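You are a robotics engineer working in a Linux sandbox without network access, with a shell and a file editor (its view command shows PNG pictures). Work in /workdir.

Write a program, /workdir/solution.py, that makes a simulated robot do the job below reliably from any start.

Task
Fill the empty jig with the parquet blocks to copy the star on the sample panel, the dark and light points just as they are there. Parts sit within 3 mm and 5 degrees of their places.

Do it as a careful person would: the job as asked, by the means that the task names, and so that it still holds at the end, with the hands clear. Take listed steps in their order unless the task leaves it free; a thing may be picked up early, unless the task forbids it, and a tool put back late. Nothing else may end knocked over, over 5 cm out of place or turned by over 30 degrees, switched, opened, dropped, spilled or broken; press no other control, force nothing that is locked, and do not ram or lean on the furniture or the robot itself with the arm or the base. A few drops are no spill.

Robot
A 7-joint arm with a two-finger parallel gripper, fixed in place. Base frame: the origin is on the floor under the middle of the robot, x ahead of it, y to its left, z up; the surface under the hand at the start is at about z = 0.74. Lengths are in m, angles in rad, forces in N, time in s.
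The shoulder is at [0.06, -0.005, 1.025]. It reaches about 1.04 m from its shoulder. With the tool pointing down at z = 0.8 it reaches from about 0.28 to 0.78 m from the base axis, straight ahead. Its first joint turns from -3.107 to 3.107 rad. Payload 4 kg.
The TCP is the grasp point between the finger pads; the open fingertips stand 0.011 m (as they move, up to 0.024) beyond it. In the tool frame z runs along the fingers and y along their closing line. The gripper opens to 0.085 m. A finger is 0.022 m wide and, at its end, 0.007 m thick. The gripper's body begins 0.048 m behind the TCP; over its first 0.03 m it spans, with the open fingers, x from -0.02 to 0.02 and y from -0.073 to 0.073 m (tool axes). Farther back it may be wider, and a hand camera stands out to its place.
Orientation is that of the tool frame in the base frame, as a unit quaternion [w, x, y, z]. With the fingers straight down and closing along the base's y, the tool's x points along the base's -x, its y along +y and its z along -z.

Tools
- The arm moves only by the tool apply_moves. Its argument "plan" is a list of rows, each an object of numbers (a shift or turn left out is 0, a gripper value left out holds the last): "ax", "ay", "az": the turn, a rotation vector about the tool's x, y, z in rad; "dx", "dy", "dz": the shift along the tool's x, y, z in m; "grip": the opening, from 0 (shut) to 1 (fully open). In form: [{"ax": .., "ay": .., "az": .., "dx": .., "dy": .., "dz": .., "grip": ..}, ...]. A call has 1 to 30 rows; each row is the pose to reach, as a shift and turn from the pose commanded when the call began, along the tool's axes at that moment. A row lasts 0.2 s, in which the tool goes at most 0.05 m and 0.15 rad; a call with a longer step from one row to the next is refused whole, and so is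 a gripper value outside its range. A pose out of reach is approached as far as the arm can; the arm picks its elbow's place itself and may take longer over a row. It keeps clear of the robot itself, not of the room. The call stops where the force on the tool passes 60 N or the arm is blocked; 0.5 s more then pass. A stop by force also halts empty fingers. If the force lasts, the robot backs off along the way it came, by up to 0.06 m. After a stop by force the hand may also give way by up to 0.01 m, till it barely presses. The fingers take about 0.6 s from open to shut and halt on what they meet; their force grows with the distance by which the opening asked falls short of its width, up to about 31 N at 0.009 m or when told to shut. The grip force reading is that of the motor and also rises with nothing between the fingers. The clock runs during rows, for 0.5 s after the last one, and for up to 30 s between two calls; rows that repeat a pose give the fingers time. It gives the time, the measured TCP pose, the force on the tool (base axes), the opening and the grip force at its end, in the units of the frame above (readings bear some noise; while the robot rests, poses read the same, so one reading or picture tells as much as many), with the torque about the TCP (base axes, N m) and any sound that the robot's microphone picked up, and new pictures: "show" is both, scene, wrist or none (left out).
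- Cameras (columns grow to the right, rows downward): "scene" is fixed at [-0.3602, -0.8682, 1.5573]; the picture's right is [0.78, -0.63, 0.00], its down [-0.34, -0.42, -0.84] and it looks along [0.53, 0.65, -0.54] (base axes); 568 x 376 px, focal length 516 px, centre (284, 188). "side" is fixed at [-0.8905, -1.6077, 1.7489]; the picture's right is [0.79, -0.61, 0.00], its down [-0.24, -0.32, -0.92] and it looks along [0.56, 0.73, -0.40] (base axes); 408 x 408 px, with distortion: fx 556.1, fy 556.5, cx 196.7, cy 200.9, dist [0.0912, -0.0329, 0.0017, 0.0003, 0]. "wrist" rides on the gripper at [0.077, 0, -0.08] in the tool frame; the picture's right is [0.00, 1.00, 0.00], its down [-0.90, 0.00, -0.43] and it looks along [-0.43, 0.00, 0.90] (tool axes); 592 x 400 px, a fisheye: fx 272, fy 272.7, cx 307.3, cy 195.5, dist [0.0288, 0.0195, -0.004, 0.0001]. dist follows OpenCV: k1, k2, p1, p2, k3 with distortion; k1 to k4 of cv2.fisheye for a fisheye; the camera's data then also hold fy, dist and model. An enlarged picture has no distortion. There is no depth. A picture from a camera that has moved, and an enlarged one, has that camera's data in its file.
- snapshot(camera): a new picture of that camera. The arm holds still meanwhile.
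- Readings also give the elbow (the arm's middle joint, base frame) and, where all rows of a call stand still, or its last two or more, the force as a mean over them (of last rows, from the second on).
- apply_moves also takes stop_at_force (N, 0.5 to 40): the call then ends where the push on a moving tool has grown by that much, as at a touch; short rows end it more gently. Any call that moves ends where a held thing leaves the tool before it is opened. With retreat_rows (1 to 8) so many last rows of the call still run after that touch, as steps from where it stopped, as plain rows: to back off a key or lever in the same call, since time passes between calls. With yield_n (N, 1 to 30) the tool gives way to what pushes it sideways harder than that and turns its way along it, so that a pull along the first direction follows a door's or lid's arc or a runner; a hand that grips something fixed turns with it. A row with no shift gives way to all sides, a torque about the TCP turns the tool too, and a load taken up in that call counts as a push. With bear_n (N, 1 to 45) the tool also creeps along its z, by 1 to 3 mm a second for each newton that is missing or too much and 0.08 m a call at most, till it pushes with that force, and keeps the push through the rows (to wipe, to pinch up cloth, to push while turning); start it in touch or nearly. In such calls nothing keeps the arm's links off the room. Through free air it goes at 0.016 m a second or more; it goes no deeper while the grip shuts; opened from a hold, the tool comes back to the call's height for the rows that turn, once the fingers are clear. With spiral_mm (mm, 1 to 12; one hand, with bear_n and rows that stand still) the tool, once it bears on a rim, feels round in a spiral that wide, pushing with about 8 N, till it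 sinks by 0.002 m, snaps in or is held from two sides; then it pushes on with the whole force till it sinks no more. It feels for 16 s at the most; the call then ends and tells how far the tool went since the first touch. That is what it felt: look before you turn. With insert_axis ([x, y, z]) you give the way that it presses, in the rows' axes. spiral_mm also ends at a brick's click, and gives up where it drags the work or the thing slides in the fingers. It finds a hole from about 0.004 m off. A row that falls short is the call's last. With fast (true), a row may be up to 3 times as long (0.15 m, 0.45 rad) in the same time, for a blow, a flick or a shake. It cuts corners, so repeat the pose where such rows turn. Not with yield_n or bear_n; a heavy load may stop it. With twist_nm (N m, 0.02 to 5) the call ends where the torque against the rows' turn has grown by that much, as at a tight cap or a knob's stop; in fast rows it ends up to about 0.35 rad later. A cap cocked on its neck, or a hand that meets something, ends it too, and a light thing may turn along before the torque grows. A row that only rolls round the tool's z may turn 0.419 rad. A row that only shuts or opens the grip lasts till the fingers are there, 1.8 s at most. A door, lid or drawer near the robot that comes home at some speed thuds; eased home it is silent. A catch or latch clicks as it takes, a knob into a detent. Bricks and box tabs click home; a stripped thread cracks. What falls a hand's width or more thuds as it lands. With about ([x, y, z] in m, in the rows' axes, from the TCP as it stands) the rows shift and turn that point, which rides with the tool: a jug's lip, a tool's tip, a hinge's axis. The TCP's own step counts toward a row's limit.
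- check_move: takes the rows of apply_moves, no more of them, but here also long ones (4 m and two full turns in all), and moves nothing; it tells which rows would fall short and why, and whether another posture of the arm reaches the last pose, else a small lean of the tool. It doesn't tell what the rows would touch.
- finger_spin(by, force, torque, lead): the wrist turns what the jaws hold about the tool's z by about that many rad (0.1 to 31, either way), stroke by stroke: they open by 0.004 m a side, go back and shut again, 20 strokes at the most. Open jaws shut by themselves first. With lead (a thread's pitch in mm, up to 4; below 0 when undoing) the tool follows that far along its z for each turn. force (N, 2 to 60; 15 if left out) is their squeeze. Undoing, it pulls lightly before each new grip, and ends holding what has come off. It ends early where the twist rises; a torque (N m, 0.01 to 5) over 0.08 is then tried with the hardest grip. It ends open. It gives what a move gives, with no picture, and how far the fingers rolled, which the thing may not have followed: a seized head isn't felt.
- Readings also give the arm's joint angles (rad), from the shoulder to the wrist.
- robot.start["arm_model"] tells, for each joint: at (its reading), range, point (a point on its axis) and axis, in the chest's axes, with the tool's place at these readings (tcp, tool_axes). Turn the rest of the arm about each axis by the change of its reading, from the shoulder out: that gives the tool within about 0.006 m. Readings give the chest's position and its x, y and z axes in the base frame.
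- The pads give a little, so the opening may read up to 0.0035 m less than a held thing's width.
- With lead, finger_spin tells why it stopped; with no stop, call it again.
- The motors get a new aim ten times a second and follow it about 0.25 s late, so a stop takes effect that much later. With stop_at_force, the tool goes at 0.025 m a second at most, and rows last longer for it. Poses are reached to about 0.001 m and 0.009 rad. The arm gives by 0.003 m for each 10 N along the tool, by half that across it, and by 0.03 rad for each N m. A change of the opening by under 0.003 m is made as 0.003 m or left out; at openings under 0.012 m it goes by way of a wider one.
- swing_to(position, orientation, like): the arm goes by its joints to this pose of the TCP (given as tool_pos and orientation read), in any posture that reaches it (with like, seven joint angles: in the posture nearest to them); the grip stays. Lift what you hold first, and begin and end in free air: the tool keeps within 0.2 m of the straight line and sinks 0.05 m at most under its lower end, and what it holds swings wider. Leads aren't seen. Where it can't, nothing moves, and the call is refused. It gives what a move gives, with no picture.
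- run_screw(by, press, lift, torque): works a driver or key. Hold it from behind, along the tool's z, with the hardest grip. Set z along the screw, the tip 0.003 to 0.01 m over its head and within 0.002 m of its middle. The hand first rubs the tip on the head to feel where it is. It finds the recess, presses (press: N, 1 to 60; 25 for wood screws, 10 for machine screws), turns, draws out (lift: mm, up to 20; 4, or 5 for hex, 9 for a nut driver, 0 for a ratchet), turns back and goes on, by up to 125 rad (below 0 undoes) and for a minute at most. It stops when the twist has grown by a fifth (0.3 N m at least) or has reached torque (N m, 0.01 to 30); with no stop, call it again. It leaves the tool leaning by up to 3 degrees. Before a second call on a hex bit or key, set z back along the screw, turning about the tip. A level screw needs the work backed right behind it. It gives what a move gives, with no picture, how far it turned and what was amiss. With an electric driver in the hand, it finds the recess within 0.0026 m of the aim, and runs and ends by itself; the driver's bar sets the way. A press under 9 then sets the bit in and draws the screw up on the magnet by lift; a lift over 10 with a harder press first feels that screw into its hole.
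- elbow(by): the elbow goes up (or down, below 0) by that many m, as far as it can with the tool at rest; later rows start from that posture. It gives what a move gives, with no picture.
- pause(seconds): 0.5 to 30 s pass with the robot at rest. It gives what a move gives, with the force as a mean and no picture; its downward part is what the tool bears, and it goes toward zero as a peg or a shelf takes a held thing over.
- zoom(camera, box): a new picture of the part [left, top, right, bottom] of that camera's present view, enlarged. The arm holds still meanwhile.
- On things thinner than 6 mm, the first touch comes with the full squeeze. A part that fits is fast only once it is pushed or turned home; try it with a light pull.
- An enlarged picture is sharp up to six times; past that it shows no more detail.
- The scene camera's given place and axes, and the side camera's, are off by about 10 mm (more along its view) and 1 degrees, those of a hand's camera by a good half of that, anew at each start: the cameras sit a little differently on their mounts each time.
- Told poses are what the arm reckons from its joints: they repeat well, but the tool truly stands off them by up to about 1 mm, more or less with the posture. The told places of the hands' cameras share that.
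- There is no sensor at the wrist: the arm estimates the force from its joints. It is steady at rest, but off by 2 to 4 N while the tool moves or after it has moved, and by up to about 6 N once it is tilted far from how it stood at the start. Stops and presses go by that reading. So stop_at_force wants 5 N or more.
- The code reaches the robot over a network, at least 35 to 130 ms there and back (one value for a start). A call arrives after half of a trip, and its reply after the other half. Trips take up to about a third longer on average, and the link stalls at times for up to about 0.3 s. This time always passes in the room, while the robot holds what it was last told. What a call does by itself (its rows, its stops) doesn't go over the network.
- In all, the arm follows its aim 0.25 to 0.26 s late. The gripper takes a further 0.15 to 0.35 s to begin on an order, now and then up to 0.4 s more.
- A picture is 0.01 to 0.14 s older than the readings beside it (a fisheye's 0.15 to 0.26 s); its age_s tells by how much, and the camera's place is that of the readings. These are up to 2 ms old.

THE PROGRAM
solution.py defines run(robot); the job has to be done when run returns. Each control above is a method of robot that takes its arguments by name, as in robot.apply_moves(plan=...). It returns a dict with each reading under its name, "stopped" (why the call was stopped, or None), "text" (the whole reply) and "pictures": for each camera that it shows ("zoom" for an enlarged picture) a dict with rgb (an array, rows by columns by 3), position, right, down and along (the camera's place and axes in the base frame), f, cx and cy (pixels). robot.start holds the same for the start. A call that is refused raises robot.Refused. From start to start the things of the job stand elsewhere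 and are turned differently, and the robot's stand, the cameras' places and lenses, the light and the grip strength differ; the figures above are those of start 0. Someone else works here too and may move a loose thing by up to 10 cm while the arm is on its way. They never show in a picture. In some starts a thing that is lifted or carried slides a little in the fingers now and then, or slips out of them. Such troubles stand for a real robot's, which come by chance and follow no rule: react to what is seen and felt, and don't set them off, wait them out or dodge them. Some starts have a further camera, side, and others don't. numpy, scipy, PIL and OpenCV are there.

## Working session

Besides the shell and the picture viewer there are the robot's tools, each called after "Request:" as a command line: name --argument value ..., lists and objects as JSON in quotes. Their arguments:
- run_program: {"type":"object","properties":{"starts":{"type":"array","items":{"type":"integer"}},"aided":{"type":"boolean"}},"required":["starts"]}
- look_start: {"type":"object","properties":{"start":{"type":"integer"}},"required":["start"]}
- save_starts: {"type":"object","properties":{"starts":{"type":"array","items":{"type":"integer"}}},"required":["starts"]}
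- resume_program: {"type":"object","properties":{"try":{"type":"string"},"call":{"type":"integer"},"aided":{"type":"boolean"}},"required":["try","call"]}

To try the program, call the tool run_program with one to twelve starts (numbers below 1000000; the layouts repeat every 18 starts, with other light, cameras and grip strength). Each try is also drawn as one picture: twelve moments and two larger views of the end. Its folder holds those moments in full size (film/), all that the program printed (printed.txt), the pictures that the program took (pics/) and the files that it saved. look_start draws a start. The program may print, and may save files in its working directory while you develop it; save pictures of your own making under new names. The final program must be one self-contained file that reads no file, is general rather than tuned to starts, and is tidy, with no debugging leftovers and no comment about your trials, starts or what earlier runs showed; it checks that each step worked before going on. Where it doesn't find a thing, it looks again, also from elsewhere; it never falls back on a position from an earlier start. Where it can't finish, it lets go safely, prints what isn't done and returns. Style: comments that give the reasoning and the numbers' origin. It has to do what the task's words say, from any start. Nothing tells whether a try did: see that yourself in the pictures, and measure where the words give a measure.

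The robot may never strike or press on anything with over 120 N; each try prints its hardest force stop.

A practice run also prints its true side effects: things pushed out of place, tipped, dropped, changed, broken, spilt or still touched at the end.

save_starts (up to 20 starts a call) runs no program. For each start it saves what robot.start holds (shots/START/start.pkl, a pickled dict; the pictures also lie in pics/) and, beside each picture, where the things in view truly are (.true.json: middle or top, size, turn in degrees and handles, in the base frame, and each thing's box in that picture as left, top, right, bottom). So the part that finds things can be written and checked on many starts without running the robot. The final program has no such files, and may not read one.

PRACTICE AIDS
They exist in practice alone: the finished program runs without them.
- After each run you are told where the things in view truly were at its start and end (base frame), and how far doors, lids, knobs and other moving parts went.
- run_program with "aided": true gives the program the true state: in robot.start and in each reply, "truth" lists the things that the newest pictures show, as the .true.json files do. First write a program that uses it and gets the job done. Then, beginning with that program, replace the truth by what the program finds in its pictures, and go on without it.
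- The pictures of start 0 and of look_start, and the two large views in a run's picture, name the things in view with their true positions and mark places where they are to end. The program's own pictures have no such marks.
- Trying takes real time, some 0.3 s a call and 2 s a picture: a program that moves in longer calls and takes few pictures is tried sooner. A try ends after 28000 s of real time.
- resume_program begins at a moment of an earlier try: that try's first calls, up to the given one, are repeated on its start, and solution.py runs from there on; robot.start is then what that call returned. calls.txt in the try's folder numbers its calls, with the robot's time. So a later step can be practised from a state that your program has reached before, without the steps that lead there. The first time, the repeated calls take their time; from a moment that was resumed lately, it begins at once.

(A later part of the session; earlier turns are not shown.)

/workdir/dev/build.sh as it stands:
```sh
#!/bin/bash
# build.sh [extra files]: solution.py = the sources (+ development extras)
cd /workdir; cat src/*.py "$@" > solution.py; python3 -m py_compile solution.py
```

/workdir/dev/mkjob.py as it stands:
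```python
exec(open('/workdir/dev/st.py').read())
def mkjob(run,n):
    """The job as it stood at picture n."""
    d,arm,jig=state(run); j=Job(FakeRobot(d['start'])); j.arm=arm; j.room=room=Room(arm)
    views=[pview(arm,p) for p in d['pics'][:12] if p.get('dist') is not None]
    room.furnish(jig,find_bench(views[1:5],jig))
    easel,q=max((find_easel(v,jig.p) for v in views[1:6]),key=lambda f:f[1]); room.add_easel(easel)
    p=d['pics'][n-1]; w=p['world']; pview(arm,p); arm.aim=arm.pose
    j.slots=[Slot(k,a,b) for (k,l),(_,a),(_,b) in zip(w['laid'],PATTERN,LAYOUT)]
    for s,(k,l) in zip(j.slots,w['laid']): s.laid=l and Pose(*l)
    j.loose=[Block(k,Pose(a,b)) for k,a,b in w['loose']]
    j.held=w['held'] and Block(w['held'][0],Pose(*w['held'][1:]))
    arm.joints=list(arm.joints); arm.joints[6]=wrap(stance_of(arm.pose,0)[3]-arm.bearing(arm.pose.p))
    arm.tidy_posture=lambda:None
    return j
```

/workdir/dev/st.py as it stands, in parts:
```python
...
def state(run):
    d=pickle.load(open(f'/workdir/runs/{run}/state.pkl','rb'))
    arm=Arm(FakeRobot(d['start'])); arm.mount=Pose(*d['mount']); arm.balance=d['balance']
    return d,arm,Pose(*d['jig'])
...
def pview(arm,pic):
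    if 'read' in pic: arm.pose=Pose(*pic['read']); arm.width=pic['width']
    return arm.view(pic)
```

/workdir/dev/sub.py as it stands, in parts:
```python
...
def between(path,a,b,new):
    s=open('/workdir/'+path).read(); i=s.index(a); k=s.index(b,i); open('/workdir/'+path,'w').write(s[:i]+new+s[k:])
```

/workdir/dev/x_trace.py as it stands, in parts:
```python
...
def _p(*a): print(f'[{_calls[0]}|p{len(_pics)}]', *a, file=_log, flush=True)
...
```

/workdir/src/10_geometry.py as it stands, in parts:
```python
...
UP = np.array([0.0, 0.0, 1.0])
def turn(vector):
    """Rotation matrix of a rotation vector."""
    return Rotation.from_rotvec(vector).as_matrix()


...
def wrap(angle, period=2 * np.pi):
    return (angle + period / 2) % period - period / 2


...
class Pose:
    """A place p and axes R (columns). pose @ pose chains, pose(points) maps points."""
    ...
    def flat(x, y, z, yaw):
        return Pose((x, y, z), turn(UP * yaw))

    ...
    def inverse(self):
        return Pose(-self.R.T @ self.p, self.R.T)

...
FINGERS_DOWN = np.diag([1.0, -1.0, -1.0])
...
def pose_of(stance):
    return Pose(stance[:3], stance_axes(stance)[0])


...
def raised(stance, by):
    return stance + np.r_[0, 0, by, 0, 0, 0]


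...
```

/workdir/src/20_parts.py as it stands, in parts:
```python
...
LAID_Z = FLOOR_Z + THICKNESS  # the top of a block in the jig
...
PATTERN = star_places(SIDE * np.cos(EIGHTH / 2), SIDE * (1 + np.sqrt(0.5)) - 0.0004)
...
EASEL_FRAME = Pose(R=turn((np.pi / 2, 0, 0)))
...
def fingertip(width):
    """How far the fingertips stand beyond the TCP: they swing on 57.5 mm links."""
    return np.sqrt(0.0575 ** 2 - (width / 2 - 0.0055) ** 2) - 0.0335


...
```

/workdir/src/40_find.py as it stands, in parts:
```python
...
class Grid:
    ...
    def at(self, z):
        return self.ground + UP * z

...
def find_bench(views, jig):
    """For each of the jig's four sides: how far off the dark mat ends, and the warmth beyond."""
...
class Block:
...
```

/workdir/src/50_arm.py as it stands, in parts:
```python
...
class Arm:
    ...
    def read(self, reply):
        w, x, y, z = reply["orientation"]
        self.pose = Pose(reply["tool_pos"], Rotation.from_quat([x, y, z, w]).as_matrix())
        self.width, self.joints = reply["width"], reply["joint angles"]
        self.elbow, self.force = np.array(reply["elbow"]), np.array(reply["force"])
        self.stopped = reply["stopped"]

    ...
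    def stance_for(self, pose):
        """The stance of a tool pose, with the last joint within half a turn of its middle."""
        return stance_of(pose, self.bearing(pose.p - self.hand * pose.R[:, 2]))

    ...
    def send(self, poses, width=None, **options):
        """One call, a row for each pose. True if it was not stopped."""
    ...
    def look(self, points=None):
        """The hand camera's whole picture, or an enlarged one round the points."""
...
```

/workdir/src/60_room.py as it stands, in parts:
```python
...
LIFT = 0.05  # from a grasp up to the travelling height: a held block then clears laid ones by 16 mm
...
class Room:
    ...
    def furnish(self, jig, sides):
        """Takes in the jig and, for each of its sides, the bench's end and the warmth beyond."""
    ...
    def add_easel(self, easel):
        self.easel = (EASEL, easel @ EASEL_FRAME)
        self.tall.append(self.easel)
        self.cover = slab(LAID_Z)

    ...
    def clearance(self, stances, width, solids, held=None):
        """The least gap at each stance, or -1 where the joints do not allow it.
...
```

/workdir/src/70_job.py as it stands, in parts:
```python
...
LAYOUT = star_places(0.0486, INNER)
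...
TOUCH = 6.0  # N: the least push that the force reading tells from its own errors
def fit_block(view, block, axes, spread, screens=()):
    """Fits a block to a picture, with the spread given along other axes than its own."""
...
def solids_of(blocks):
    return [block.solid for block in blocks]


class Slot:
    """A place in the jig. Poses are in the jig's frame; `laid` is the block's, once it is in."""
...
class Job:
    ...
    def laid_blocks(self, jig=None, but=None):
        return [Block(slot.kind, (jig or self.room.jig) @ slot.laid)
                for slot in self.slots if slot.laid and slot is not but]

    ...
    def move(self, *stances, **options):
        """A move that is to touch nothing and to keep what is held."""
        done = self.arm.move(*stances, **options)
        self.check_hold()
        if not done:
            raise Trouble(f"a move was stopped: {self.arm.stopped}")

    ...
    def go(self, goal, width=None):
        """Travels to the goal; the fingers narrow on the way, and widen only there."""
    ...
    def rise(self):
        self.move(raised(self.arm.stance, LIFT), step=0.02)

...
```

```bash
cd /workdir && cat src/30_view.py src/45_stray.py
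```

```text
# ---------------------------------------------------------------- pictures

class View:
    """A picture with its camera."""

    def __init__(self, picture):
        axes = np.array([picture["right"], picture["down"], picture["along"]], float).T
        self.told = Pose(picture["position"], Rotation.from_matrix(axes).as_matrix())
        self.pose = self.told  # where the camera truly is, as far as that is known
        self.tool, self.hand = None, []  # for the hand camera: the tool's pose, and what hides the view
        self.rgb = cv2.GaussianBlur(picture["rgb"].astype(np.float32), (0, 0), 0.6)
        self.size = np.array(self.rgb.shape[1::-1])
        self.f = np.array([picture["f"], picture.get("fy", picture["f"])], float)
        # The told centre counts from the picture's corner, arrays from the first pixel's middle.
        self.centre = np.array([picture["cx"], picture["cy"]], float) - 0.5
        self.model = picture.get("model") if picture.get("dist") is not None else None
        self.dist = picture.get("dist")

    def project(self, points, pose=None):
        """Pixel coordinates of base-frame points; far off the picture if behind the lens."""
        pose = pose or self.pose
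        local = (np.asarray(points) - pose.p) @ pose.R
        radius = np.maximum(np.hypot(local[..., 0], local[..., 1]), 1e-9)
        angle = np.arctan2(radius, local[..., 2])
        if self.model == "fisheye":
            square = angle ** 2
            k = self.dist
            reach = angle * (1 + square * (k[0] + square * (k[1] + square * (k[2] + square * k[3]))))
            limit = 1.08  # the lens's image circle ends a little farther out
        else:
            reach, limit = np.tan(np.minimum(angle, 1.4)), 1.4
            if self.model:
                reach, limit = reach * (1 + reach ** 2 * (self.dist[0] + reach ** 2 * self.dist[1])), 0.8
        reach = np.where(angle < limit, reach, 50.0)
        return local[..., :2] * (reach / radius)[..., None] * self.f + self.centre

    def sees(self, points, screens=(), border=2):
        """Which points are in the picture, hidden neither by the hand nor by the screens."""
        pixels = self.project(points)
        seen = ((pixels >= border) & (pixels <= self.size - 1 - border)).all(-1)
        for prism, pose in self.hand + list(screens):
            into = pose.inverse()
            seen[seen] = ~prism.hides(into(self.pose.p), into(points[seen]))
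        return seen

    def sample(self, pixels, image=None):
        """Colours at a rows-by-columns array of pixel coordinates."""
        pixels = pixels.astype(np.float32)
        return cv2.remap(self.rgb if image is None else image, pixels[..., 0], pixels[..., 1],
                         cv2.INTER_LINEAR, borderMode=cv2.BORDER_REPLICATE)

    def colour_at(self, points):
        return np.median(self.sample(self.project(points)[None])[0], axis=0)

    def pixel_size(self, point):
        return np.linalg.norm(point - self.pose.p) / self.f[0]


class EdgeScan:
    """The picture's contrast across the edges of a model, at many points along them."""

    STEP = 0.25  # pixels between samples across an edge

    def __init__(self, view, pose, edges, reach, screens=(), spacing=0.0015, trim=0.003):
        points, directions, numbers = points_along(edges, spacing, trim)
        seen = view.sees(pose(points), screens, border=4)
        self.view, self.share_seen = view, seen.mean()
        self.points, directions, self.numbers = points[seen], directions[seen], numbers[seen]
        if not len(self.points):
            return
        self.pixels = view.project(pose(self.points))
        along = view.project(pose(self.points + 1e-3 * directions)) - self.pixels
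        self.across = np.c_[along[:, 1], -along[:, 0]] / np.linalg.norm(along, axis=1)[:, None]
        half = int((reach / view.pixel_size(pose.p) + 3) / self.STEP)
        self.offsets = np.arange(-half, half + 1) * self.STEP
        colours = view.sample(self.pixels[:, None] + self.offsets[None, :, None] * self.across[:, None])
        # Averaging along each edge subdues grain; the root makes dark wood count like light wood.
        for number in np.unique(self.numbers):
            mine = self.numbers == number
            colours[mine] = gaussian_filter1d(colours[mine], 1.0, axis=0, mode="nearest")
        slope = gaussian_filter1d(colours, 0.6 / self.STEP, axis=1, order=1, mode="nearest") / self.STEP
        self.slope = np.linalg.norm(slope, axis=2)
        self.strength = self.slope / np.sqrt(colours.mean(2) + 10)

    def shifts(self, pose, camera=None):
        """How far, in pixels across the edges, the points move if the model stands at pose."""
        return ((self.view.project(pose(self.points), camera) - self.pixels) * self.across).sum(1)

    def gradient(self, pose):
        return np.stack([self.shifts(pose.nudged(1e-4 * unit)) - self.shifts(pose) for unit in np.eye(6)], 1) / 1e-4

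    def score(self, shifts, blur):
        """Mean edge evidence (0 to 1) for each row of shifts."""
        evidence = self.strength ** 2 / (self.strength ** 2 + 0.5 ** 2)
        evidence = gaussian_filter1d(evidence, blur / self.STEP, axis=1, mode="nearest")
        index = np.rint((shifts - self.offsets[0]) / self.STEP).astype(int).clip(0, len(self.offsets) - 1)
        return evidence[np.arange(len(self.points)), index].mean(-1)

    def peaks(self, shifts, window):
        """For each point the offset of the clearest edge near its shift, and a weight for it."""
        slope = self.slope
        is_peak = np.zeros(slope.shape, bool)
        is_peak[:, 1:-1] = (slope[:, 1:-1] >= slope[:, :-2]) & (slope[:, 1:-1] > slope[:, 2:])
        away = (self.offsets - shifts[:, None]) / window
        merit = is_peak * np.minimum(self.strength, 1.5) * np.exp(-away ** 2) * (np.abs(away) < 1.5)
        rows, best = np.arange(len(slope)), merit.argmax(1).clip(1, len(self.offsets) - 2)
        before, at, after = (slope[rows, best + k] for k in (-1, 0, 1))
        between = 0.5 * (before - after) / np.minimum(before - 2 * at + after, -1e-6)
        strength = self.strength[rows, best] * (merit[rows, best] > 0)
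        return self.offsets[best] + self.STEP * between.clip(-1, 1), np.clip((strength - 0.15) / 0.5, 0, 1)


def fit_edges(view, edges_of, prior, spread, screens=(), spacing=0.0015):
    """Pose of a model whose edges lie best on the picture's edges.

    edges_of(eye, pixel) lists the model's edges seen from an eye in its own frame. The pose is
    sought within `spread` (six numbers, along and about the model's own axes; 0 is fixed)
    of the prior. Gives the pose and the share of the model's edges that was found.
    """
    spread = np.array(spread, float)
    pixel = view.pixel_size(prior.p)
    edges = edges_of(prior.inverse()(view.pose.p), pixel)
    if not edges:
        return prior, 0.0
    extent = max(np.linalg.norm(end) for edge in edges for end in edge)
    reach = np.linalg.norm(spread[:3]) + extent * np.linalg.norm(spread[3:])
    scan = EdgeScan(view, prior, edges, reach, screens, spacing)
    if len(scan.points) < 12:
        return prior, 0.0

    # Coarse search over all edges at once, so that one wrong edge cannot capture the fit.
    gradient = scan.gradient(prior)
    random = np.random.default_rng(0)
    best = np.zeros((1, 6))
    for scale in (1.0, 0.4, 0.2, 0.1):
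        steps = np.repeat(best, 2400 // len(best), 0)
        steps = (steps + scale * spread * random.uniform(-1, 1, steps.shape)).clip(-spread, spread)
        steps = np.vstack([best, steps])
        blur = max(0.5, 0.15 * scale * np.abs(gradient * spread).sum(1).mean())
        away = ((steps / np.maximum(spread, 1e-9)) ** 2).sum(1)
        merit = scan.score(steps @ gradient.T, blur) * (1 - 0.02 * away)
        best = steps[np.argsort(-merit)[:12]]
    pose = prior.nudged(best[0])

    # Least squares on the edges found. Neighbouring points err together, so each counts
    # as good to a pixel only, against a prior that is good to half the spread.
    free = spread > 0
    stiffness = (2 / spread[free]) ** 2
    for window in (2.5, 1.5):
        scan = EdgeScan(view, pose, edges, 3 * pixel, screens, spacing)
        if len(scan.points) < 12:
            return prior, 0.0
        found, trust = scan.peaks(np.zeros(len(scan.points)), window)
        gradient = scan.gradient(pose)[:, free]
        for _ in range(5):
            miss = found - scan.shifts(pose)
            weight = trust / (1 + (miss / (0.4 * window)) ** 2)
            step = np.zeros(6)
            step[free] = np.linalg.solve(gradient.T @ (gradient * weight[:, None]) + np.diag(stiffness),
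                                         gradient.T @ (weight * miss) - stiffness * prior.step_to(pose)[free])
            pose = pose.nudged(step)
    on_edge = np.abs(found - scan.shifts(pose)) < max(1.0, 0.0003 / pixel)  # edges are rounded by 0.3 mm
    return pose, float(np.mean((trust > 0.1) & on_edge))


# ---------------------------------------------------------------- finding a fallen block

class Overlay:
    """A picture cast on a level plane, where straight edges are straight, with what it shows of a block."""

    WAYS = 8  # edge directions told apart

    def __init__(self, view, grid, kind, known):
        self.eye, self.grid = view.pose.p, grid
        plane = grid.at(FRAME_Z)
        rgb, seen = view.sample(view.project(plane)), view.sees(plane)
        # On the root of the brightness, wood grain slopes by under 0.1 a millimetre and edges by more.
        root, unit = np.sqrt(rgb + 10), 1000 * 0.001 / (8 * grid.cell)
        slopes = [cv2.Sobel(root, cv2.CV_32F, *order) * unit for order in ((1, 0), (0, 1))]
        edges = (cv2.Canny(*(slope.astype(np.int16) for slope in slopes), 80, 160, L2gradient=True) > 0) & seen
        normal = np.angle(((slopes[0] + 1j * slopes[1]) ** 2).sum(2)) / 2
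        explained = np.zeros(edges.shape, np.uint8)
        for prism, pose in known:
            for edge in prism.edges_seen(pose.inverse()(self.eye), 1e-6):
                cv2.polylines(explained, [np.rint(self.cast(pose(edge))).astype(np.int32)], False, 1, 4)

        def distances(mask):
            along = [mask & (np.abs(wrap(normal - k * np.pi / self.WAYS, np.pi)) < 0.35) for k in range(self.WAYS)]
            return np.array([cv2.distanceTransform(np.uint8(~edge), cv2.DIST_L2, 3) for edge in along]) * grid.cell

        self.to_new, self.to_any, self.seen = distances(edges & (explained == 0)), distances(edges), seen
        red, green, blue = np.moveaxis(np.log(rgb + 6), -1, 0)
        oak, walnut = ramp(green - blue, 0.25, 0.38), ramp(red - green - 0.2 * (green - np.log(150)), 0.13, 0.2)
        wood = np.maximum(ramp(red - blue, 0.08, 0.18), ramp(green, np.log(225), np.log(245)))
        match = {"dark": walnut * ramp(green - blue, 0.5, 0.4), "light": wood * (1 - walnut)}.get(kind, oak)
        self.match = np.where(seen, match, 0.5)

    def cast(self, points):
        """Column and row at which points show."""
        scale = (self.eye[2] - FRAME_Z) / (self.eye[2] - points[..., 2:])
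        return self.grid.cell_of(self.eye[:2] + (points[..., :2] - self.eye[:2]) * scale)

    def evidence(self, blur):
        """By direction: 1 on an edge that nothing known explains, less on others, 0 far from any."""
        new, any_edge = (1 / (1 + (distance / blur) ** 2) for distance in (self.to_new, self.to_any))
        return np.where(self.seen, np.maximum(new, 0.5 * any_edge), 0.35)


def look_up(image, cells, *layer):
    column, row = np.moveaxis(np.rint(cells).astype(np.int32).clip(0, image.shape[-1] - 1), -1, 0)
    return image[(*layer, row, column)]


def find_stray(views, kind, near, reach, known):
    """A block lying anyhow near a point, among the known solids, and how well it fits (0 to 1).

    Random resting poses are scored by how their edges and colour agree with all views; the
    best are varied and thinned out, with the edges looked at ever more sharply.
    """
    prism, random = SHAPES[kind].prism, np.random.default_rng(0)
    grid = Grid(near, reach + 0.07, 0.0007)
    overlays = [Overlay(view, grid, kind, known) for view in views]
    corners, edges, count = prism.corners + UP * THICKNESS / 2, prism.edges, len(prism.top)
    offsets = prism.offsets + prism.normals[:, 2] * THICKNESS / 2
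    shares = np.linspace(0.12, 0.88, 5)[:, None]

    def score(places, axes, maps):
        """The evidence gathered, and its mean."""
        points = places[:, None] + corners @ axes.transpose(0, 2, 1)
        gain = length = colour = 0.0
        for overlay, evidence in zip(overlays, maps):
            facing = np.einsum("nj,njk->nk", overlay.eye - places, axes) @ prism.normals.T > offsets
            cast = overlay.cast(points).astype(np.float32)
            start, way = cast[:, edges[:, 0]], cast[:, edges[:, 1]] - cast[:, edges[:, 0]]
            direction = np.rint(np.arctan2(way[..., 0], -way[..., 1]) / np.pi * Overlay.WAYS).astype(int) % Overlay.WAYS
            found = look_up(evidence, start[:, :, None] + shares * way[:, :, None], direction[..., None]).mean(2)
            weight = np.linalg.norm(way, axis=2) * (facing[:, edges[:, 2]] | facing[:, edges[:, 3]])
            gain, length = gain + (weight * found).sum(1), length + weight.sum(1)
            colour += look_up(overlay.match, 0.4 * cast.mean(1, keepdims=True) + 0.6 * cast[:, :count]).mean(1) / len(overlays)
        return 0.7 * gain / length + 0.3 * colour

    ground = np.full(grid.ground.shape[:2], BENCH_Z, np.float32)
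    for solid, pose in sorted(known, key=lambda thing: thing[1](thing[0].corners)[:, 2].max()):
        points = pose(solid.corners)
        cv2.fillConvexPoly(ground, cv2.convexHull(np.rint(grid.cell_of(points)).astype(np.int32)), points[:, 2].max())
    ground = cv2.erode(ground, np.ones((5, 5)))
    skin = np.vstack([np.linspace(corners[a], corners[b], 6) for a, b in edges[:, :2]] + [corners * (0.5, 0.5, 1)])

    # Poses start where the wood's colour shows: lying flat, leaning, or standing on a side.
    total = 30000
    odds = np.min([cv2.blur(overlay.match, (15, 15)) for overlay in overlays], 0).clip(0.05, 1) ** 2
    odds *= np.linalg.norm((grid.ground - near)[..., :2], axis=2) < reach
    places = grid.ground.reshape(-1, 3)[random.choice(odds.size, total, p=odds.ravel() / odds.sum())]
    tilt = random.uniform(-0.5, 1.0, total).clip(0)
    hinge = random.uniform(0, 2 * np.pi, total)
    lean = tilt[:, None] * np.c_[np.cos(hinge), np.sin(hinge), np.zeros(total)]
    lean[:total // 6] = np.cross(prism.normals[random.choice(prism.walls, total // 6)], -UP) * np.pi / 2
    axes = turn(np.outer(random.uniform(0, 2 * np.pi, total), UP)) @ turn(lean)
    points = places[:, None] + skin @ axes.transpose(0, 2, 1)
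    places[:, 2] = (look_up(ground, grid.cell_of(points)) - points[..., 2]).max(1)
    merit = score(places, axes, [overlay.evidence(0.004) for overlay in overlays])

    for keep, blur in ((400, 0.004), (300, 0.003), (150, 0.0025), (80, 0.002), (40, 0.0015), (20, 0.001), (8, 0.001), (3, 0.001)):
        best, maps = np.argsort(-merit)[:keep], [overlay.evidence(blur) for overlay in overlays]
        places, axes, brood = places[best], axes[best], 3000 // keep
        for _ in range(3):
            steps = random.normal(0, blur, (keep, brood, 6)) * random.random((keep, brood, 1))
            steps[:, 0] = 0
            tried = (places[:, None] + steps[..., :3]).reshape(-1, 3)
            turned = turn(steps[..., 3:].reshape(-1, 3) / 0.025) @ np.repeat(axes, brood, 0)
            merit = score(tried, turned, maps)
            best = merit.reshape(keep, brood).argmax(1) + brood * np.arange(keep)
            places, axes, merit = tried[best], turned[best], merit[best]
    best = merit.argmax()
    return Block(kind, Pose(places[best], axes[best]) @ Pose(UP * THICKNESS / 2)), float(merit[best])
```

```bash
cd /workdir && cat src/40_find.py
```

```text
# ---------------------------------------------------------------- finding things

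class Grid:
    """A square grid in plan; rows run along its y, columns along its x."""

    def __init__(self, centre, half, cell, yaw=0.0):
        self.frame, self.cell = Pose.flat(centre[0], centre[1], 0, yaw), cell
        self.middle = int(half / cell)
        axis = np.arange(-self.middle, self.middle + 1) * cell
        x, y = np.meshgrid(axis, axis)
        self.ground = self.frame(np.dstack([x, y, np.zeros_like(x)]))

    def at(self, z):
        return self.ground + UP * z

    def cell_of(self, points):
        """Column and row of points."""
        return (points[..., :2] - self.frame.p[:2]) @ self.frame.R[:2, :2] / self.cell + self.middle


def warmth(rgb):
    """Red against blue: high on wood, whatever its brightness."""
    return np.log((rgb[..., 0] + 6) / (rgb[..., 2] + 6))


def lightness(rgb):
    return np.log(rgb.mean(-1) + 6)


def ramp(value, low, high):
    return np.clip((value - low) / (high - low), 0, 1)


def find_jig(view, near, reach):
    """A score and the rough pose of the jig: a square ring of wood round a bare floor."""
    cell, best = 0.004, (0.0, None)
    wood = (warmth(view.rgb) + 0.3 * lightness(view.rgb)).astype(np.float32)
    ring = int(round((INNER + OUTER) / 2 / cell))
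    for yaw in np.radians(np.arange(0, 90, 5)):
        points = Grid(near, reach + 2 * OUTER, cell, yaw).at(FRAME_Z)
        seen = view.sees(points).astype(np.float32)
        image = view.sample(view.project(points), wood)
        total = []
        for axis, size in ((0, (2 * ring - 8, 3)), (1, (3, 2 * ring - 8))):
            share = cv2.blur(seen, size)
            bar = cv2.blur(image * seen, size) / np.maximum(share, 1e-3)
            ridge = (bar - np.maximum(np.roll(bar, 5, axis), np.roll(bar, -5, axis))).clip(0, 0.4)
            ridge *= np.minimum(np.roll(share, 5, axis), np.roll(share, -5, axis)) > 0.3
            total += [np.roll(ridge, way * ring, axis) for way in (1, -1)]
        score = np.sort(total, 0)[:3].mean(0)  # the best side is left out: single bars abound
        index = np.unravel_index(score.argmax(), score.shape)
        if score[index] > best[0]:
            best = (float(score[index]), Pose.flat(*points[index], yaw))
    return best


def jig_edges(eye, pixel):
    rim = np.c_[rectangle(-INNER, INNER, -INNER, INNER), np.zeros(4)]
    inside = [edge for a, b in zip(rim, np.roll(rim, 1, 0))
              for edge in wall_edges(a, b, FRAME_Z - FLOOR_Z, eye, pixel)]
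    return JIG_BOX.edges_seen(eye, pixel) + inside


def calibrate(views, guesses, spread, screens=()):
    """The hand camera's mount and the jig's pose that agree best with the jig's edges in all views."""
    sightings = []
    for view, guess in zip(views, guesses):
        pose, quality = fit_edges(view, jig_edges, guess, spread, screens, 0.003)
        if quality > 0.6:
            pixel = view.pixel_size(pose.p)
            scan = EdgeScan(view, pose, jig_edges(pose.inverse()(view.pose.p), pixel), 3 * pixel, screens, 0.003)
            sightings.append((scan, *scan.peaks(np.zeros(len(scan.points)), 1.5)))
    if len(sightings) < 3:
        raise Trouble("the jig could not be measured")

    def unpack(x):
        return Pose().nudged(x[:6]), Pose.flat(*x[6:8], FRAME_Z, x[8]), x[9:].reshape(-1, 3)

    def misses(x):
        # The mount is told to about 6 mm and 0.012 rad, the arm's place at each view to 0.5 mm.
        mount, jig, slips = unpack(x)
        pixels = [np.sqrt(trust) * (scan.shifts(jig, (scan.view.told @ mount).shifted(slip)) - found)
                  for (scan, found, trust), slip in zip(sightings, slips)]
        return np.r_[np.concatenate(pixels), x[:3] / 0.006, x[3:6] / 0.012, x[9:] / 0.0005]

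    first = np.r_[np.zeros(6), guesses[0].p[:2], guesses[0].yaw, np.zeros(3 * len(sightings))]
    mount, jig, _ = unpack(least_squares(misses, first, loss="soft_l1", x_scale=0.001).x)
    for view in views:
        view.pose = view.told @ mount
    return mount, jig


def star_edges(eye, pixel):
    """The seams round the sample's points, which are laid without gaps."""
    top = SHAPES["dark"].prism.top * SIDE * np.sin(EIGHTH) / DIAMOND
    return [(pose(a), pose(b)) for _, pose in PATTERN[8:]
            for a, b in zip(top, np.roll(top, -1, 0)) if np.linalg.norm(b - a) > 0.01]


def find_easel(view, near):
    """Pose of the sample's easel and the fit's quality: a star of pale and dark wood in oak."""
    grid = Grid(near, 0.5, 0.006)
    spots = PANEL(np.array([pose([along, 0, 0]) for kind, pose in PATTERN
                            for along in ((-0.02, 0.02) if kind == "dark" else (0.0,))]))
    colours = [view.sample(view.project(grid.at(BENCH_Z + spot[2]))) for spot in spots]
    layers = np.array([(warmth(rgb), lightness(rgb)) for rgb in colours])
    guesses = []
    for yaw in np.radians(np.arange(0, 360, 6)):
        shifts = np.rint(spots @ turn(UP * yaw).T / grid.cell).astype(int)
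        warm, light = np.stack([np.roll(layer, (-y, -x), (1, 2)) for layer, (x, y, _) in zip(layers, shifts)], 1)
        oak = warm[:8].mean(0) - warm[:8].std(0) - warm[8:].mean(0)
        inner, outer = light[8::2], light[9::2]
        score = np.minimum(oak, (inner + outer).std(0) / 2 - np.abs(inner - outer).mean(0))
        index = np.unravel_index(score.argmax(), score.shape)
        guesses.append((score[index], Pose.flat(*grid.at(BENCH_Z)[index], yaw)))
    fits = [fit_edges(view, star_edges, guess @ PANEL, (0.012, 0.012, 0.012, 0.1, 0.02, 0.06), spacing=0.003)
            for score, guess in sorted(guesses, key=lambda guess: -guess[0])[:3] if score > 0.15]
    panel, quality = max(fits, key=lambda fit: fit[1], default=(PANEL, 0.0))
    easel = panel @ PANEL.inverse()
    return Pose.flat(*easel.p[:2], BENCH_Z, easel.yaw), quality


def read_points(view, panel):
    """The kinds of the star's eight points, or None unless four are plainly darker than the rest."""
    spots = [(panel @ pose)(SHAPES["dark"].prism.top * 0.4) for _, pose in PATTERN[8:]]
    if not view.sees(np.vstack(spots)).all():
        return None
    light = np.array([lightness(view.colour_at(points)) for points in spots])
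    darker, lighter = np.sort(light)[3:5]
    return ["dark" if value <= darker else "light" for value in light] if lighter - darker > 0.3 else None


def find_bench(views, jig):
    """For each of the jig's four sides: how far off the dark mat ends, and the warmth beyond."""
    grid = Grid(jig.p, 0.7, 0.004, jig.yaw)
    points, sums = grid.at(BENCH_Z), 0.0
    for view in views:
        rgb = view.sample(view.project(points))
        usable = view.sees(points) & (warmth(rgb) < 0.2)  # wood does not mark the bench's end
        light, warm, usable = (np.array([np.rot90(image, k) for k in range(4)])
                               for image in (lightness(rgb), warmth(rgb), usable))
        both = usable[..., 4:] & usable[..., :-4]
        rise = (light[..., 4:] - light[..., :-4]).clip(-0.1, 0.3)
        sums = sums + np.array([(value * both).sum(1) for value in (rise, warm[..., 4:], 1.0)])
    reach = (np.arange(sums.shape[2]) + 2 - grid.middle) * grid.cell
    rise = gaussian_filter1d(sums[0] / (sums[2] + 60), 1.0, axis=1) * (reach > OUTER + 0.03)
    if rise.max(1).min() < 0.05:
        raise Trouble("the bench's edges could not be made out")
    return [(reach[end], warm[end:end + 12].sum() / count[end:end + 12].sum())
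            for end, warm, count in zip(rise.argmax(1), sums[1], sums[2])]


class Block:
    def __init__(self, kind, pose):
        self.kind, self.pose, self.shape = kind, pose, SHAPES[kind]

    @property
    def solid(self):
        return self.shape.prism, self.pose

    @property
    def corners(self):
        return self.pose(self.shape.prism.corners)

    @property
    def middle(self):
        return self.pose((0, 0, -THICKNESS / 2))

    @property
    def on_bench(self):
        """Whether it lies flat on the bench itself."""
        return self.corners[:, 2].max() < BENCH_Z + THICKNESS + 0.002

    @property
    def on_edge(self):
        """Whether it stands too steeply to be grasped and laid flat."""
        return self.pose.tilt > 1.0


def footprints(views, grid, screens):
    """How surely a piece of wood as thick as a block lies on each cell of the bench.

    A block's image, cast on the planes of its top and of its foot, overlaps just in its footprint.
    """
    planes = [grid.at(BENCH_Z + THICKNESS - 0.001), grid.at(BENCH_Z + 0.001)]
    total = count = np.zeros(grid.ground.shape[:2])
    for view in views:
        seen = view.sees(planes[0], screens) & view.sees(planes[1])
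        if not seen.any():
            continue
        pixels = [view.project(plane) for plane in planes]
        warm, light = warmth(view.rgb), lightness(view.rgb)
        light[warm < -0.2] = np.percentile(view.sample(pixels[1], light)[seen], 30)  # blue is no wood
        ground = view.sample(pixels[1], light)
        ground[~seen] = np.median(ground[seen])
        coarse = cv2.resize(ground, None, fx=grid.cell / 0.015, fy=grid.cell / 0.015, interpolation=cv2.INTER_AREA)
        mat = cv2.resize(median_filter(coarse, 9), ground.shape[::-1])
        # Oak and walnut are warmer than the grey mat (by 0.22 at least), and their blurred edge
        # lies at half their warmth. Maple may bleach out, but is lighter by 0.6 at least.
        warm /= np.maximum(0.55 * cv2.dilate(warm, np.ones((7, 7))), 0.16)
        wood = [np.maximum(ramp(view.sample(at, warm), 0.7, 1.3), ramp(view.sample(at, light) - mat, 0.35, 0.55))
                for at in pixels]
        weight = seen / np.linalg.norm(planes[0] - view.pose.p, axis=2) ** 6  # near views count most
        total, count = total + weight * np.minimum(*wood), count + weight
    return ((total + 0.004) / (count + 0.01)).astype(np.float32)


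def outline_matches(image, grid, kind):
    """(score, block) wherever the kind's outline is filled with wood and a band round it is not."""
    shape = SHAPES[kind]
    stencil = Grid((0, 0), shape.radius + 0.008, grid.cell).at(-THICKNESS / 2)
    best, best_yaw = np.full(image.shape, -1, np.float32), np.zeros(image.shape)
    for yaw in np.arange(0, shape.period - 0.01, np.pi / 24):
        outside = shape.prism.distance(stencil @ turn(UP * yaw))
        inside, band = outside < -0.001, (outside > 0.001) & (outside < 0.007)
        score = cv2.filter2D(image, -1, (inside / inside.sum() - band / band.sum()).astype(np.float32))
        best_yaw[score > best] = yaw
        best = np.maximum(best, score)
    peaks = np.argwhere((best > 0.45) & (best == cv2.dilate(best, np.ones((7, 7)))))
    tops = grid.at(BENCH_Z + THICKNESS)
    return [(best[i, j], Block(kind, Pose.flat(*tops[i, j], grid.frame.yaw + best_yaw[i, j]))) for i, j in peaks]


def kind_by_colour(view, block):
    """The kind that a block's outline and the colour of its top make it, or None if they clash.

    Hues hold under any exposure: green exceeds blue by 0.33 or more (in logs) on oak and by
    under 0.3 on the others; red exceeds green by 0.2 or more on walnut, under 0.13 on maple.
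    """
    red, green, blue = np.log(view.colour_at(block.pose(block.shape.prism.top * 0.4)) + 6)
    if block.kind in ("square", "triangle"):
        return block.kind if green - blue > 0.25 else None
    if green - blue > 0.42:
        return None
    return "dark" if red - green > 0.165 + 0.2 * (green - np.log(150)) else "light"


def trace_top(view, block):
    """The pose of a level block among others and the share of its outline that was found.

    Its neighbours' edges run close beside its own, so the first edge from within is taken.
    """
    edges, pose = block.shape.edges_seen(UP, 1.0), block.pose
    for reach in (0.005, 0.0015):
        scan = EdgeScan(view, pose, edges, reach, trim=0.009)
        if len(scan.points) < 12:
            return pose, 0.0
        slope = scan.slope
        is_edge = (slope[:, 1:-1] >= slope[:, :-2]) & (slope[:, 1:-1] > slope[:, 2:]) & (scan.strength[:, 1:-1] > 0.7)
        hit = is_edge.any(1)
        found, gradient = scan.offsets[-2 - is_edge[hit, ::-1].argmax(1)], scan.gradient(pose)[hit][:, [0, 1, 5]]
        pixel, x = view.pixel_size(pose.p), np.zeros(3)
        for scatter in (1.5, 0.3):  # mm
            x = least_squares(lambda x: np.r_[(gradient @ x - found) * pixel * 1e3, x / (0.01, 0.01, 0.2)], x,
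                              loss="cauchy", f_scale=scatter, x_scale=(1e-3, 1e-3, 0.03)).x
        pose = pose @ Pose.flat(x[0], x[1], 0, x[2])
    return pose, float((np.abs(gradient @ x - found) * pixel < 0.0006).sum() / len(hit))


def find_blocks(views, grid, screens, plausible):
    """The blocks that lie flat on the bench within the grid, best first."""
    image, found = footprints(views, grid, screens), []
    for score, block in [match for kind in ("square", "triangle", "dark") for match in outline_matches(image, grid, kind)]:
        witnesses = [view for view in views if view.sees(block.corners, screens).mean() > 0.7]
        if not witnesses or not plausible(block):
            continue
        view = min(witnesses, key=lambda view: view.pixel_size(block.pose.p))
        block.pose, quality = fit_edges(view, block.shape.edges_seen, block.pose,
                                        (0.005, 0.005, 0, 0, 0, 0.13), screens)
        block.kind = kind_by_colour(view, block)
        if block.kind and quality > 0.5:
            # A triangle also fits into the corner of a larger block, so it yields to a close rival.
            found.append((score + quality - 0.1 * (block.kind == "triangle"), block))
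    blocks = []
    for merit, block in sorted(found, key=lambda match: -match[0]):
        if merit > 1.2 and all(np.linalg.norm(block.pose.p - other.pose.p) > 0.032 for other in blocks):
            blocks.append(block)
    return blocks
```

```bash
cd /workdir && cat dev/st.py dev/lib.py | head -70; cat > dev/mkresume.py <<'E'
"""mkresume.py RUN picture-number -> dev/x_resume.py, which restores the job's state; prints the call to resume at."""
import sys, base64, zlib
exec(open('/workdir/dev/mkjob.py').read())
run,n=sys.argv[1],int(sys.argv[2])
d,arm,jig=state(run); j=mkjob(run,n)
views=[pview(arm,p) for p in d['pics'][:12] if p.get('dist') is not None]
st={k:v for k,v in d['start'].items() if k in('arm_model','chest position','orientation','tool_pos','width','joint angles','elbow','force','stopped')}
w=dict(d['start']['pictures']['wrist']); shape=w['rgb'].shape; w['rgb']=np.zeros(shape,np.uint8); st['pictures']={'wrist':w}
easel=j.room.easel[1]@EASEL_FRAME.inverse()
S=dict(start=st,mount=d['mount'],balance=d['balance'],jig=d['jig'],sides=find_bench(views[1:5],jig),easel=(easel.p,easel.R),world=d['pics'][n-1]['world'])
blob=base64.b64encode(zlib.compress(pickle.dumps(S))).decode()
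open('/workdir/dev/x_resume.py','w').write(f'''

# ---- development: state of an earlier try
import base64 as _b64, zlib as _z
_S = _pickle.loads(_z.decompress(_b64.b64decode("{blob}")))
_ji0 = Job.__init__
def _ji2(self, r):
    now = r.start; r.start = _S['start']; _ji0(self, r)
    arm = self.arm; arm.read(r.apply_moves(plan=[dict(dx=0.0)])); arm.aim = arm.lately = arm.pose
    arm.mount, arm.balance = Pose(*_S['mount']), _S['balance']
    self.room.furnish(Pose(*_S['jig']), _S['sides']); self.room.add_easel(Pose(*_S['easel'])); w = _S['world']
    self.slots = [Slot(k, a, b) for (k, l), (_, a), (_, b) in zip(w['laid'], PATTERN, LAYOUT)]
    for s, (k, l) in zip(self.slots, w['laid']): s.laid = l and Pose(*l)
    self.loose = [Block(k, Pose(a, b)) for k, a, b in w['loose']]
Job.__init__ = _ji2
''')
print('call',d['pics'][n-1]['call'])
E
python3 dev/mkresume.py 019_start11 137
```

```text
exec(open('/workdir/dev/lib.py').read())
np.set_printoptions(precision=2,suppress=True,linewidth=200)
def state(run):
    d=pickle.load(open(f'/workdir/runs/{run}/state.pkl','rb'))
    arm=Arm(FakeRobot(d['start'])); arm.mount=Pose(*d['mount']); arm.balance=d['balance']
    return d,arm,Pose(*d['jig'])
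def big(v,sc): return cv2.resize(bgr(v),None,fx=sc,fy=sc,interpolation=cv2.INTER_CUBIC)
def alledges(prism): return list(zip(prism.top,np.roll(prism.top,-1,0)))+list(zip(prism.foot,np.roll(prism.foot,-1,0)))+list(zip(prism.top,prism.foot))
def pview(arm,pic):
    if 'read' in pic: arm.pose=Pose(*pic['read']); arm.width=pic['width']
    return arm.view(pic)
import glob,pickle,sys,json,time
sys.path.insert(0,'/workdir/dev'); from mont import mont
for f in sorted(glob.glob('/workdir/src/*.py')): exec(compile(open(f).read(),f,'exec'))
def truth(s):
    th={}
    for f in glob.glob(f'/workdir/shots/{s%18}/pics/*.true.json'):
        for t in json.load(open(f))['things']: th[(t['name'],tuple(t['centre']))]=t
    out=[]
    for t in th.values():
        k={'oak square':'square','oak triangle':'triangle','walnut diamond':'dark','maple diamond':'light'}[t['name']]
        out.append((k,Pose.flat(*t['centre'][:2],0.762,np.radians(t['yaw']+(90 if k in('dark','light') else 0)))))
    return out
def bgr(v): return np.ascontiguousarray(v.rgb[:,:,::-1].clip(0,255).astype(np.uint8))
def draw(im,v,prism,pose,col=(0,255,0),tops=False):
    for a,b in prism.edges_seen(pose.inverse()(v.pose.p),tops):
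        u=v.project(pose(np.linspace(a,b,8)))
        if np.abs(u).max()<3000: cv2.polylines(im,[(u*16).round().astype(np.int32)],False,col,1,cv2.LINE_AA,4)
def surveys():
    out={}
    for f in glob.glob('/workdir/runs/00[678]_start*/survey.pkl'):
        s=int(f.split('start')[1].split('/')[0]); out[s]=f
    return dict(sorted(out.items()))
class FakeRobot:
    def __init__(s,start): s.start=start
def draw(im,v,prism,pose,col=(0,255,0),sc=1,feet=True):
    ed=prism.edges_seen(pose.inverse()(v.pose.p),1e-9) if feet else list(zip(prism.top,np.roll(prism.top,-1,0)))
    draw_edges(im,v,ed,pose,col,sc)
def draw_edges(im,v,ed,pose,col=(0,255,0),sc=1):
    for a,b in ed:
        u=(v.project(pose(np.linspace(a,b,8)))+0.5)*sc-0.5
        if np.abs(u).max()<3000*sc: cv2.polylines(im,[(u*16).round().astype(np.int32)],False,col,1,cv2.LINE_AA,4)
call 476
```

```bash
cd /workdir && cat > dev/x_exp4.py <<'E'


def _work(self):
    arm, jig = self.arm, self.room.jig
    block = [b for b in self.loose if not b.on_bench][0]
    def meas(guess):
        self.loose = [b for b in self.loose if b.on_bench]
        view = arm.look(guess.corners * (1,1,1))
        best = max((fit_block(view, Block(guess.kind, guess.pose @ Pose.flat(0,0,0,a)), np.eye(3), (0.01, 0.01, 0, 0, 0, 0.12), solids_of(self.laid_blocks())) for a in (0,-0.15,0.15,-0.3,0.3)), key=lambda f: f[1])
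        return best
    block = Block(block.kind, Pose.flat(*block.pose.p[:2], LAID_Z, block.pose.yaw))
    for width, depth, goal, tw in ((0.025, 0.002, (-0.018, -0.004), 0.0), (0.025, 0.002, None, 0.3), (0.025, 0.002, None, -0.3), (0.001, 0.002, None, 0.3), (0.025, 0.004, None, -0.3), (0.04, 0.002, None, 0.3), (0.04, 0.002, None, -0.3), (0.025, 0.002, (-0.010, 0.01), 0.3), (0.025, 0.001, (-0.018, -0.004), -0.3)):
        shift = np.zeros(3) if goal is None else (jig((*goal, 0)) - block.pose.p) * (1, 1, 0)
        stances = np.array([arm.stance_for(block.pose @ Pose(UP * fingertip(width), turn(UP * a) @ FINGERS_DOWN)) for a in (np.pi / 2, -np.pi / 2)])
        stances = stances[self.room.clearance(stances, width, []) > 0.01]
        stance = stances[np.abs(stances[:, 3] - arm.stance[3]).argmin()]
        self.go(raised(stance, LIFT), width)
        f0 = arm.force
        self.move(raised(stance, 0.01), step=0.015, settle=1)
        arm.move(raised(stance, -depth), step=0.004, settle=1, stop_at_force=2 * TOUCH)
        f1 = arm.force; z = arm.pose.p[2] - stance[2]
        end = arm.stance + np.r_[shift, tw, 0, 0]
        arm.send([pose_of(r) for r in between(arm.stance, end, 0.003, 0.06)] + [pose_of(end)], stop_at_force=2 * TOUCH)
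        f2 = arm.force
        self.rise()
        new, q = meas(Block(block.kind, Pose.flat(*(block.pose.p + shift)[:2], LAID_Z, block.pose.yaw + 0.6 * tw)))
        _p('EXP', width, depth, 'shift', shift * 1e3, 'tw', tw, '->', (new.pose.p - block.pose.p) * 1e3, round(wrap(new.pose.yaw - block.pose.yaw), 3), 'q', q, f0, f1, f2, round(z*1e3,1))
        block = new
Job.work = _work
E
dev/build.sh dev/x_trace.py dev/x_resume.py dev/x_exp4.py
```

```text
(no output)
```

Request:
resume_program --try "019_start11" --call 476

```text
start 11: the program ran to its end; ended at 771 s after 57 calls; force stops 0; side effects: none; picture: runs/020_start11/film.png
truly, at the start (base frame, m): walnut diamond middle [0.245, 0.542, 0.751], turned -47.0 degrees; maple diamond middle [0.336, 0.183, 0.751], turned 112.0 degrees; walnut diamond middle [0.586, 0.105, 0.751], turned 145.0 degrees; maple diamond middle [0.43, 0.087, 0.751], turned -111.0 degrees; walnut diamond middle [0.296, 0.429, 0.751], turned 123.0 degrees; maple diamond middle [0.644, 0.202, 0.751], turned 71.0 degrees; walnut diamond middle [0.757, 0.175, 0.751], turned 131.0 degrees; maple diamond middle [0.152, 0.319, 0.751], turned 69.0 degrees; oak triangle middle [0.354, 0.37, 0.751], turned 165.0 degrees; oak triangle middle [0.703, 0.11, 0.751], turned -136.0 degrees; oak triangle middle [0.124, 0.44, 0.751], turned 79.0 degrees; oak triangle middle [0.626, -0.011, 0.751], turned -127.0 degrees; oak square middle [0.399, 0.491, 0.751], turned 0.0 degrees; oak square middle [0.522, 0.016, 0.751], turned -50.0 degrees; oak square middle [0.293, 0.281, 0.751], turned 77.0 degrees; oak square middle [0.724, 0.268, 0.751], turned -123.0 degrees
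truly, at the end (base frame, m): walnut diamond middle [0.245, 0.542, 0.751], turned -47.0 degrees; maple diamond middle [0.664, 0.324, 0.751], turned -12.0 degrees; walnut diamond middle [0.586, 0.105, 0.751], turned 145.0 degrees; maple diamond middle [0.45, 0.254, 0.763], turned -82.0 degrees; walnut diamond middle [0.296, 0.429, 0.751], turned 123.0 degrees; maple diamond middle [0.504, 0.285, 0.763], turned 106.0 degrees; walnut diamond middle [0.757, 0.175, 0.751], turned 131.0 degrees; maple diamond middle [0.152, 0.319, 0.751], turned 69.0 degrees; oak triangle middle [0.509, 0.316, 0.763], turned 44.0 degrees; oak triangle middle [0.512, 0.214, 0.763], turned -45.0 degrees; oak triangle middle [0.411, 0.314, 0.763], turned 135.0 degrees; oak triangle middle [0.41, 0.214, 0.763], turned -135.0 degrees; oak square middle [0.462, 0.353, 0.763], turned 135.0 degrees; oak square middle [0.461, 0.175, 0.763], turned 45.0 degrees; oak square middle [0.372, 0.264, 0.763], turned 45.0 degrees; oak square middle [0.551, 0.264, 0.763], turned -45.0 degrees
Not done: a dark block is not laid; a dark block is not laid; a dark block is not laid; a dark block is not laid; a light block is not laid; a light block is not laid; a light block is not laid.
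laid 9 calls 57 pics 9 secs 91
```

```bash
cd /workdir && grep -v "grip <" runs/020_start11/trace.txt | cut -c1-220
```

```text
[7|p1] EXP 0.025 0.002 shift [-26.67   2.69  -0.  ] tw 0.0 -> [-23.6    2.54   0.  ] 0.008 q 1.0 [-0.6 -1.1 -0.5] [-1.9 -0.9  4.4] [0.5 0.  3.4] 0.0
[13|p2] EXP 0.025 0.002 shift [0. 0. 0.] tw 0.3 -> [-0.62 -0.92  0.  ] 0.073 q 1.0 [-1.7  0.2 -0.6] [-2.1  0.1  6.5] [-2.2  0.9  5.9] 0.1
[19|p3] EXP 0.025 0.002 shift [0. 0. 0.] tw -0.3 -> [-0.15  0.67  0.  ] -0.025 q 1.0 [-0.7  0.8 -0.4] [-2.3  0.7  4.8] [-1.6 -1.9  5.3] 0.4
[25|p4] EXP 0.001 0.002 shift [0. 0. 0.] tw 0.3 -> [-0.86 -0.5   0.  ] 0.003 q 1.0 [-1.3  0.  -1. ] [-3.1 -1.1  4.3] [-0.1  1.5  4.2] -0.1
[32|p5] EXP 0.025 0.004 shift [0. 0. 0.] tw -0.3 -> [-0.93  0.73  0.  ] -0.019 q 1.0 [-1.5  0.2 -1.2] [-2.  -2.3  9.3] [-0.5 -1.2  9.7] -0.1
[39|p6] EXP 0.04 0.002 shift [0. 0. 0.] tw 0.3 -> [ 0.21 -2.45  0.  ] 0.134 q 1.0 [-2.1  0.6 -0.4] [-2.5 -1.7  4.8] [-1.1  0.8  2.8] 0.3
[45|p7] EXP 0.04 0.002 shift [0. 0. 0.] tw -0.3 -> [-0.29  0.53  0.  ] -0.025 q 1.0 [-2.1  0.7 -1.6] [-2.1  0.7  5.1] [-1.4 -0.1  4.8] 0.1
[51|p8] EXP 0.025 0.002 shift [-4.68 17.64 -0.  ] tw 0.3 -> [-3.35  8.99  0.  ] 0.143 q 0.9666666666666667 [0.3 0.  0.1] [-2.7 -1.3  5.9] [ 0.1 -3.1  4.5] 0.1
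[57|p9] EXP 0.025 0.001 shift [ 2.93 -6.91 -0.  ] tw -0.3 -> [ 1.29 -1.33  0.  ] -0.065 q 1.0 [-2.   1.  -0.4] [-0.2  1.8  3.7] [-1.4  1.9  4.4] 0.2
```

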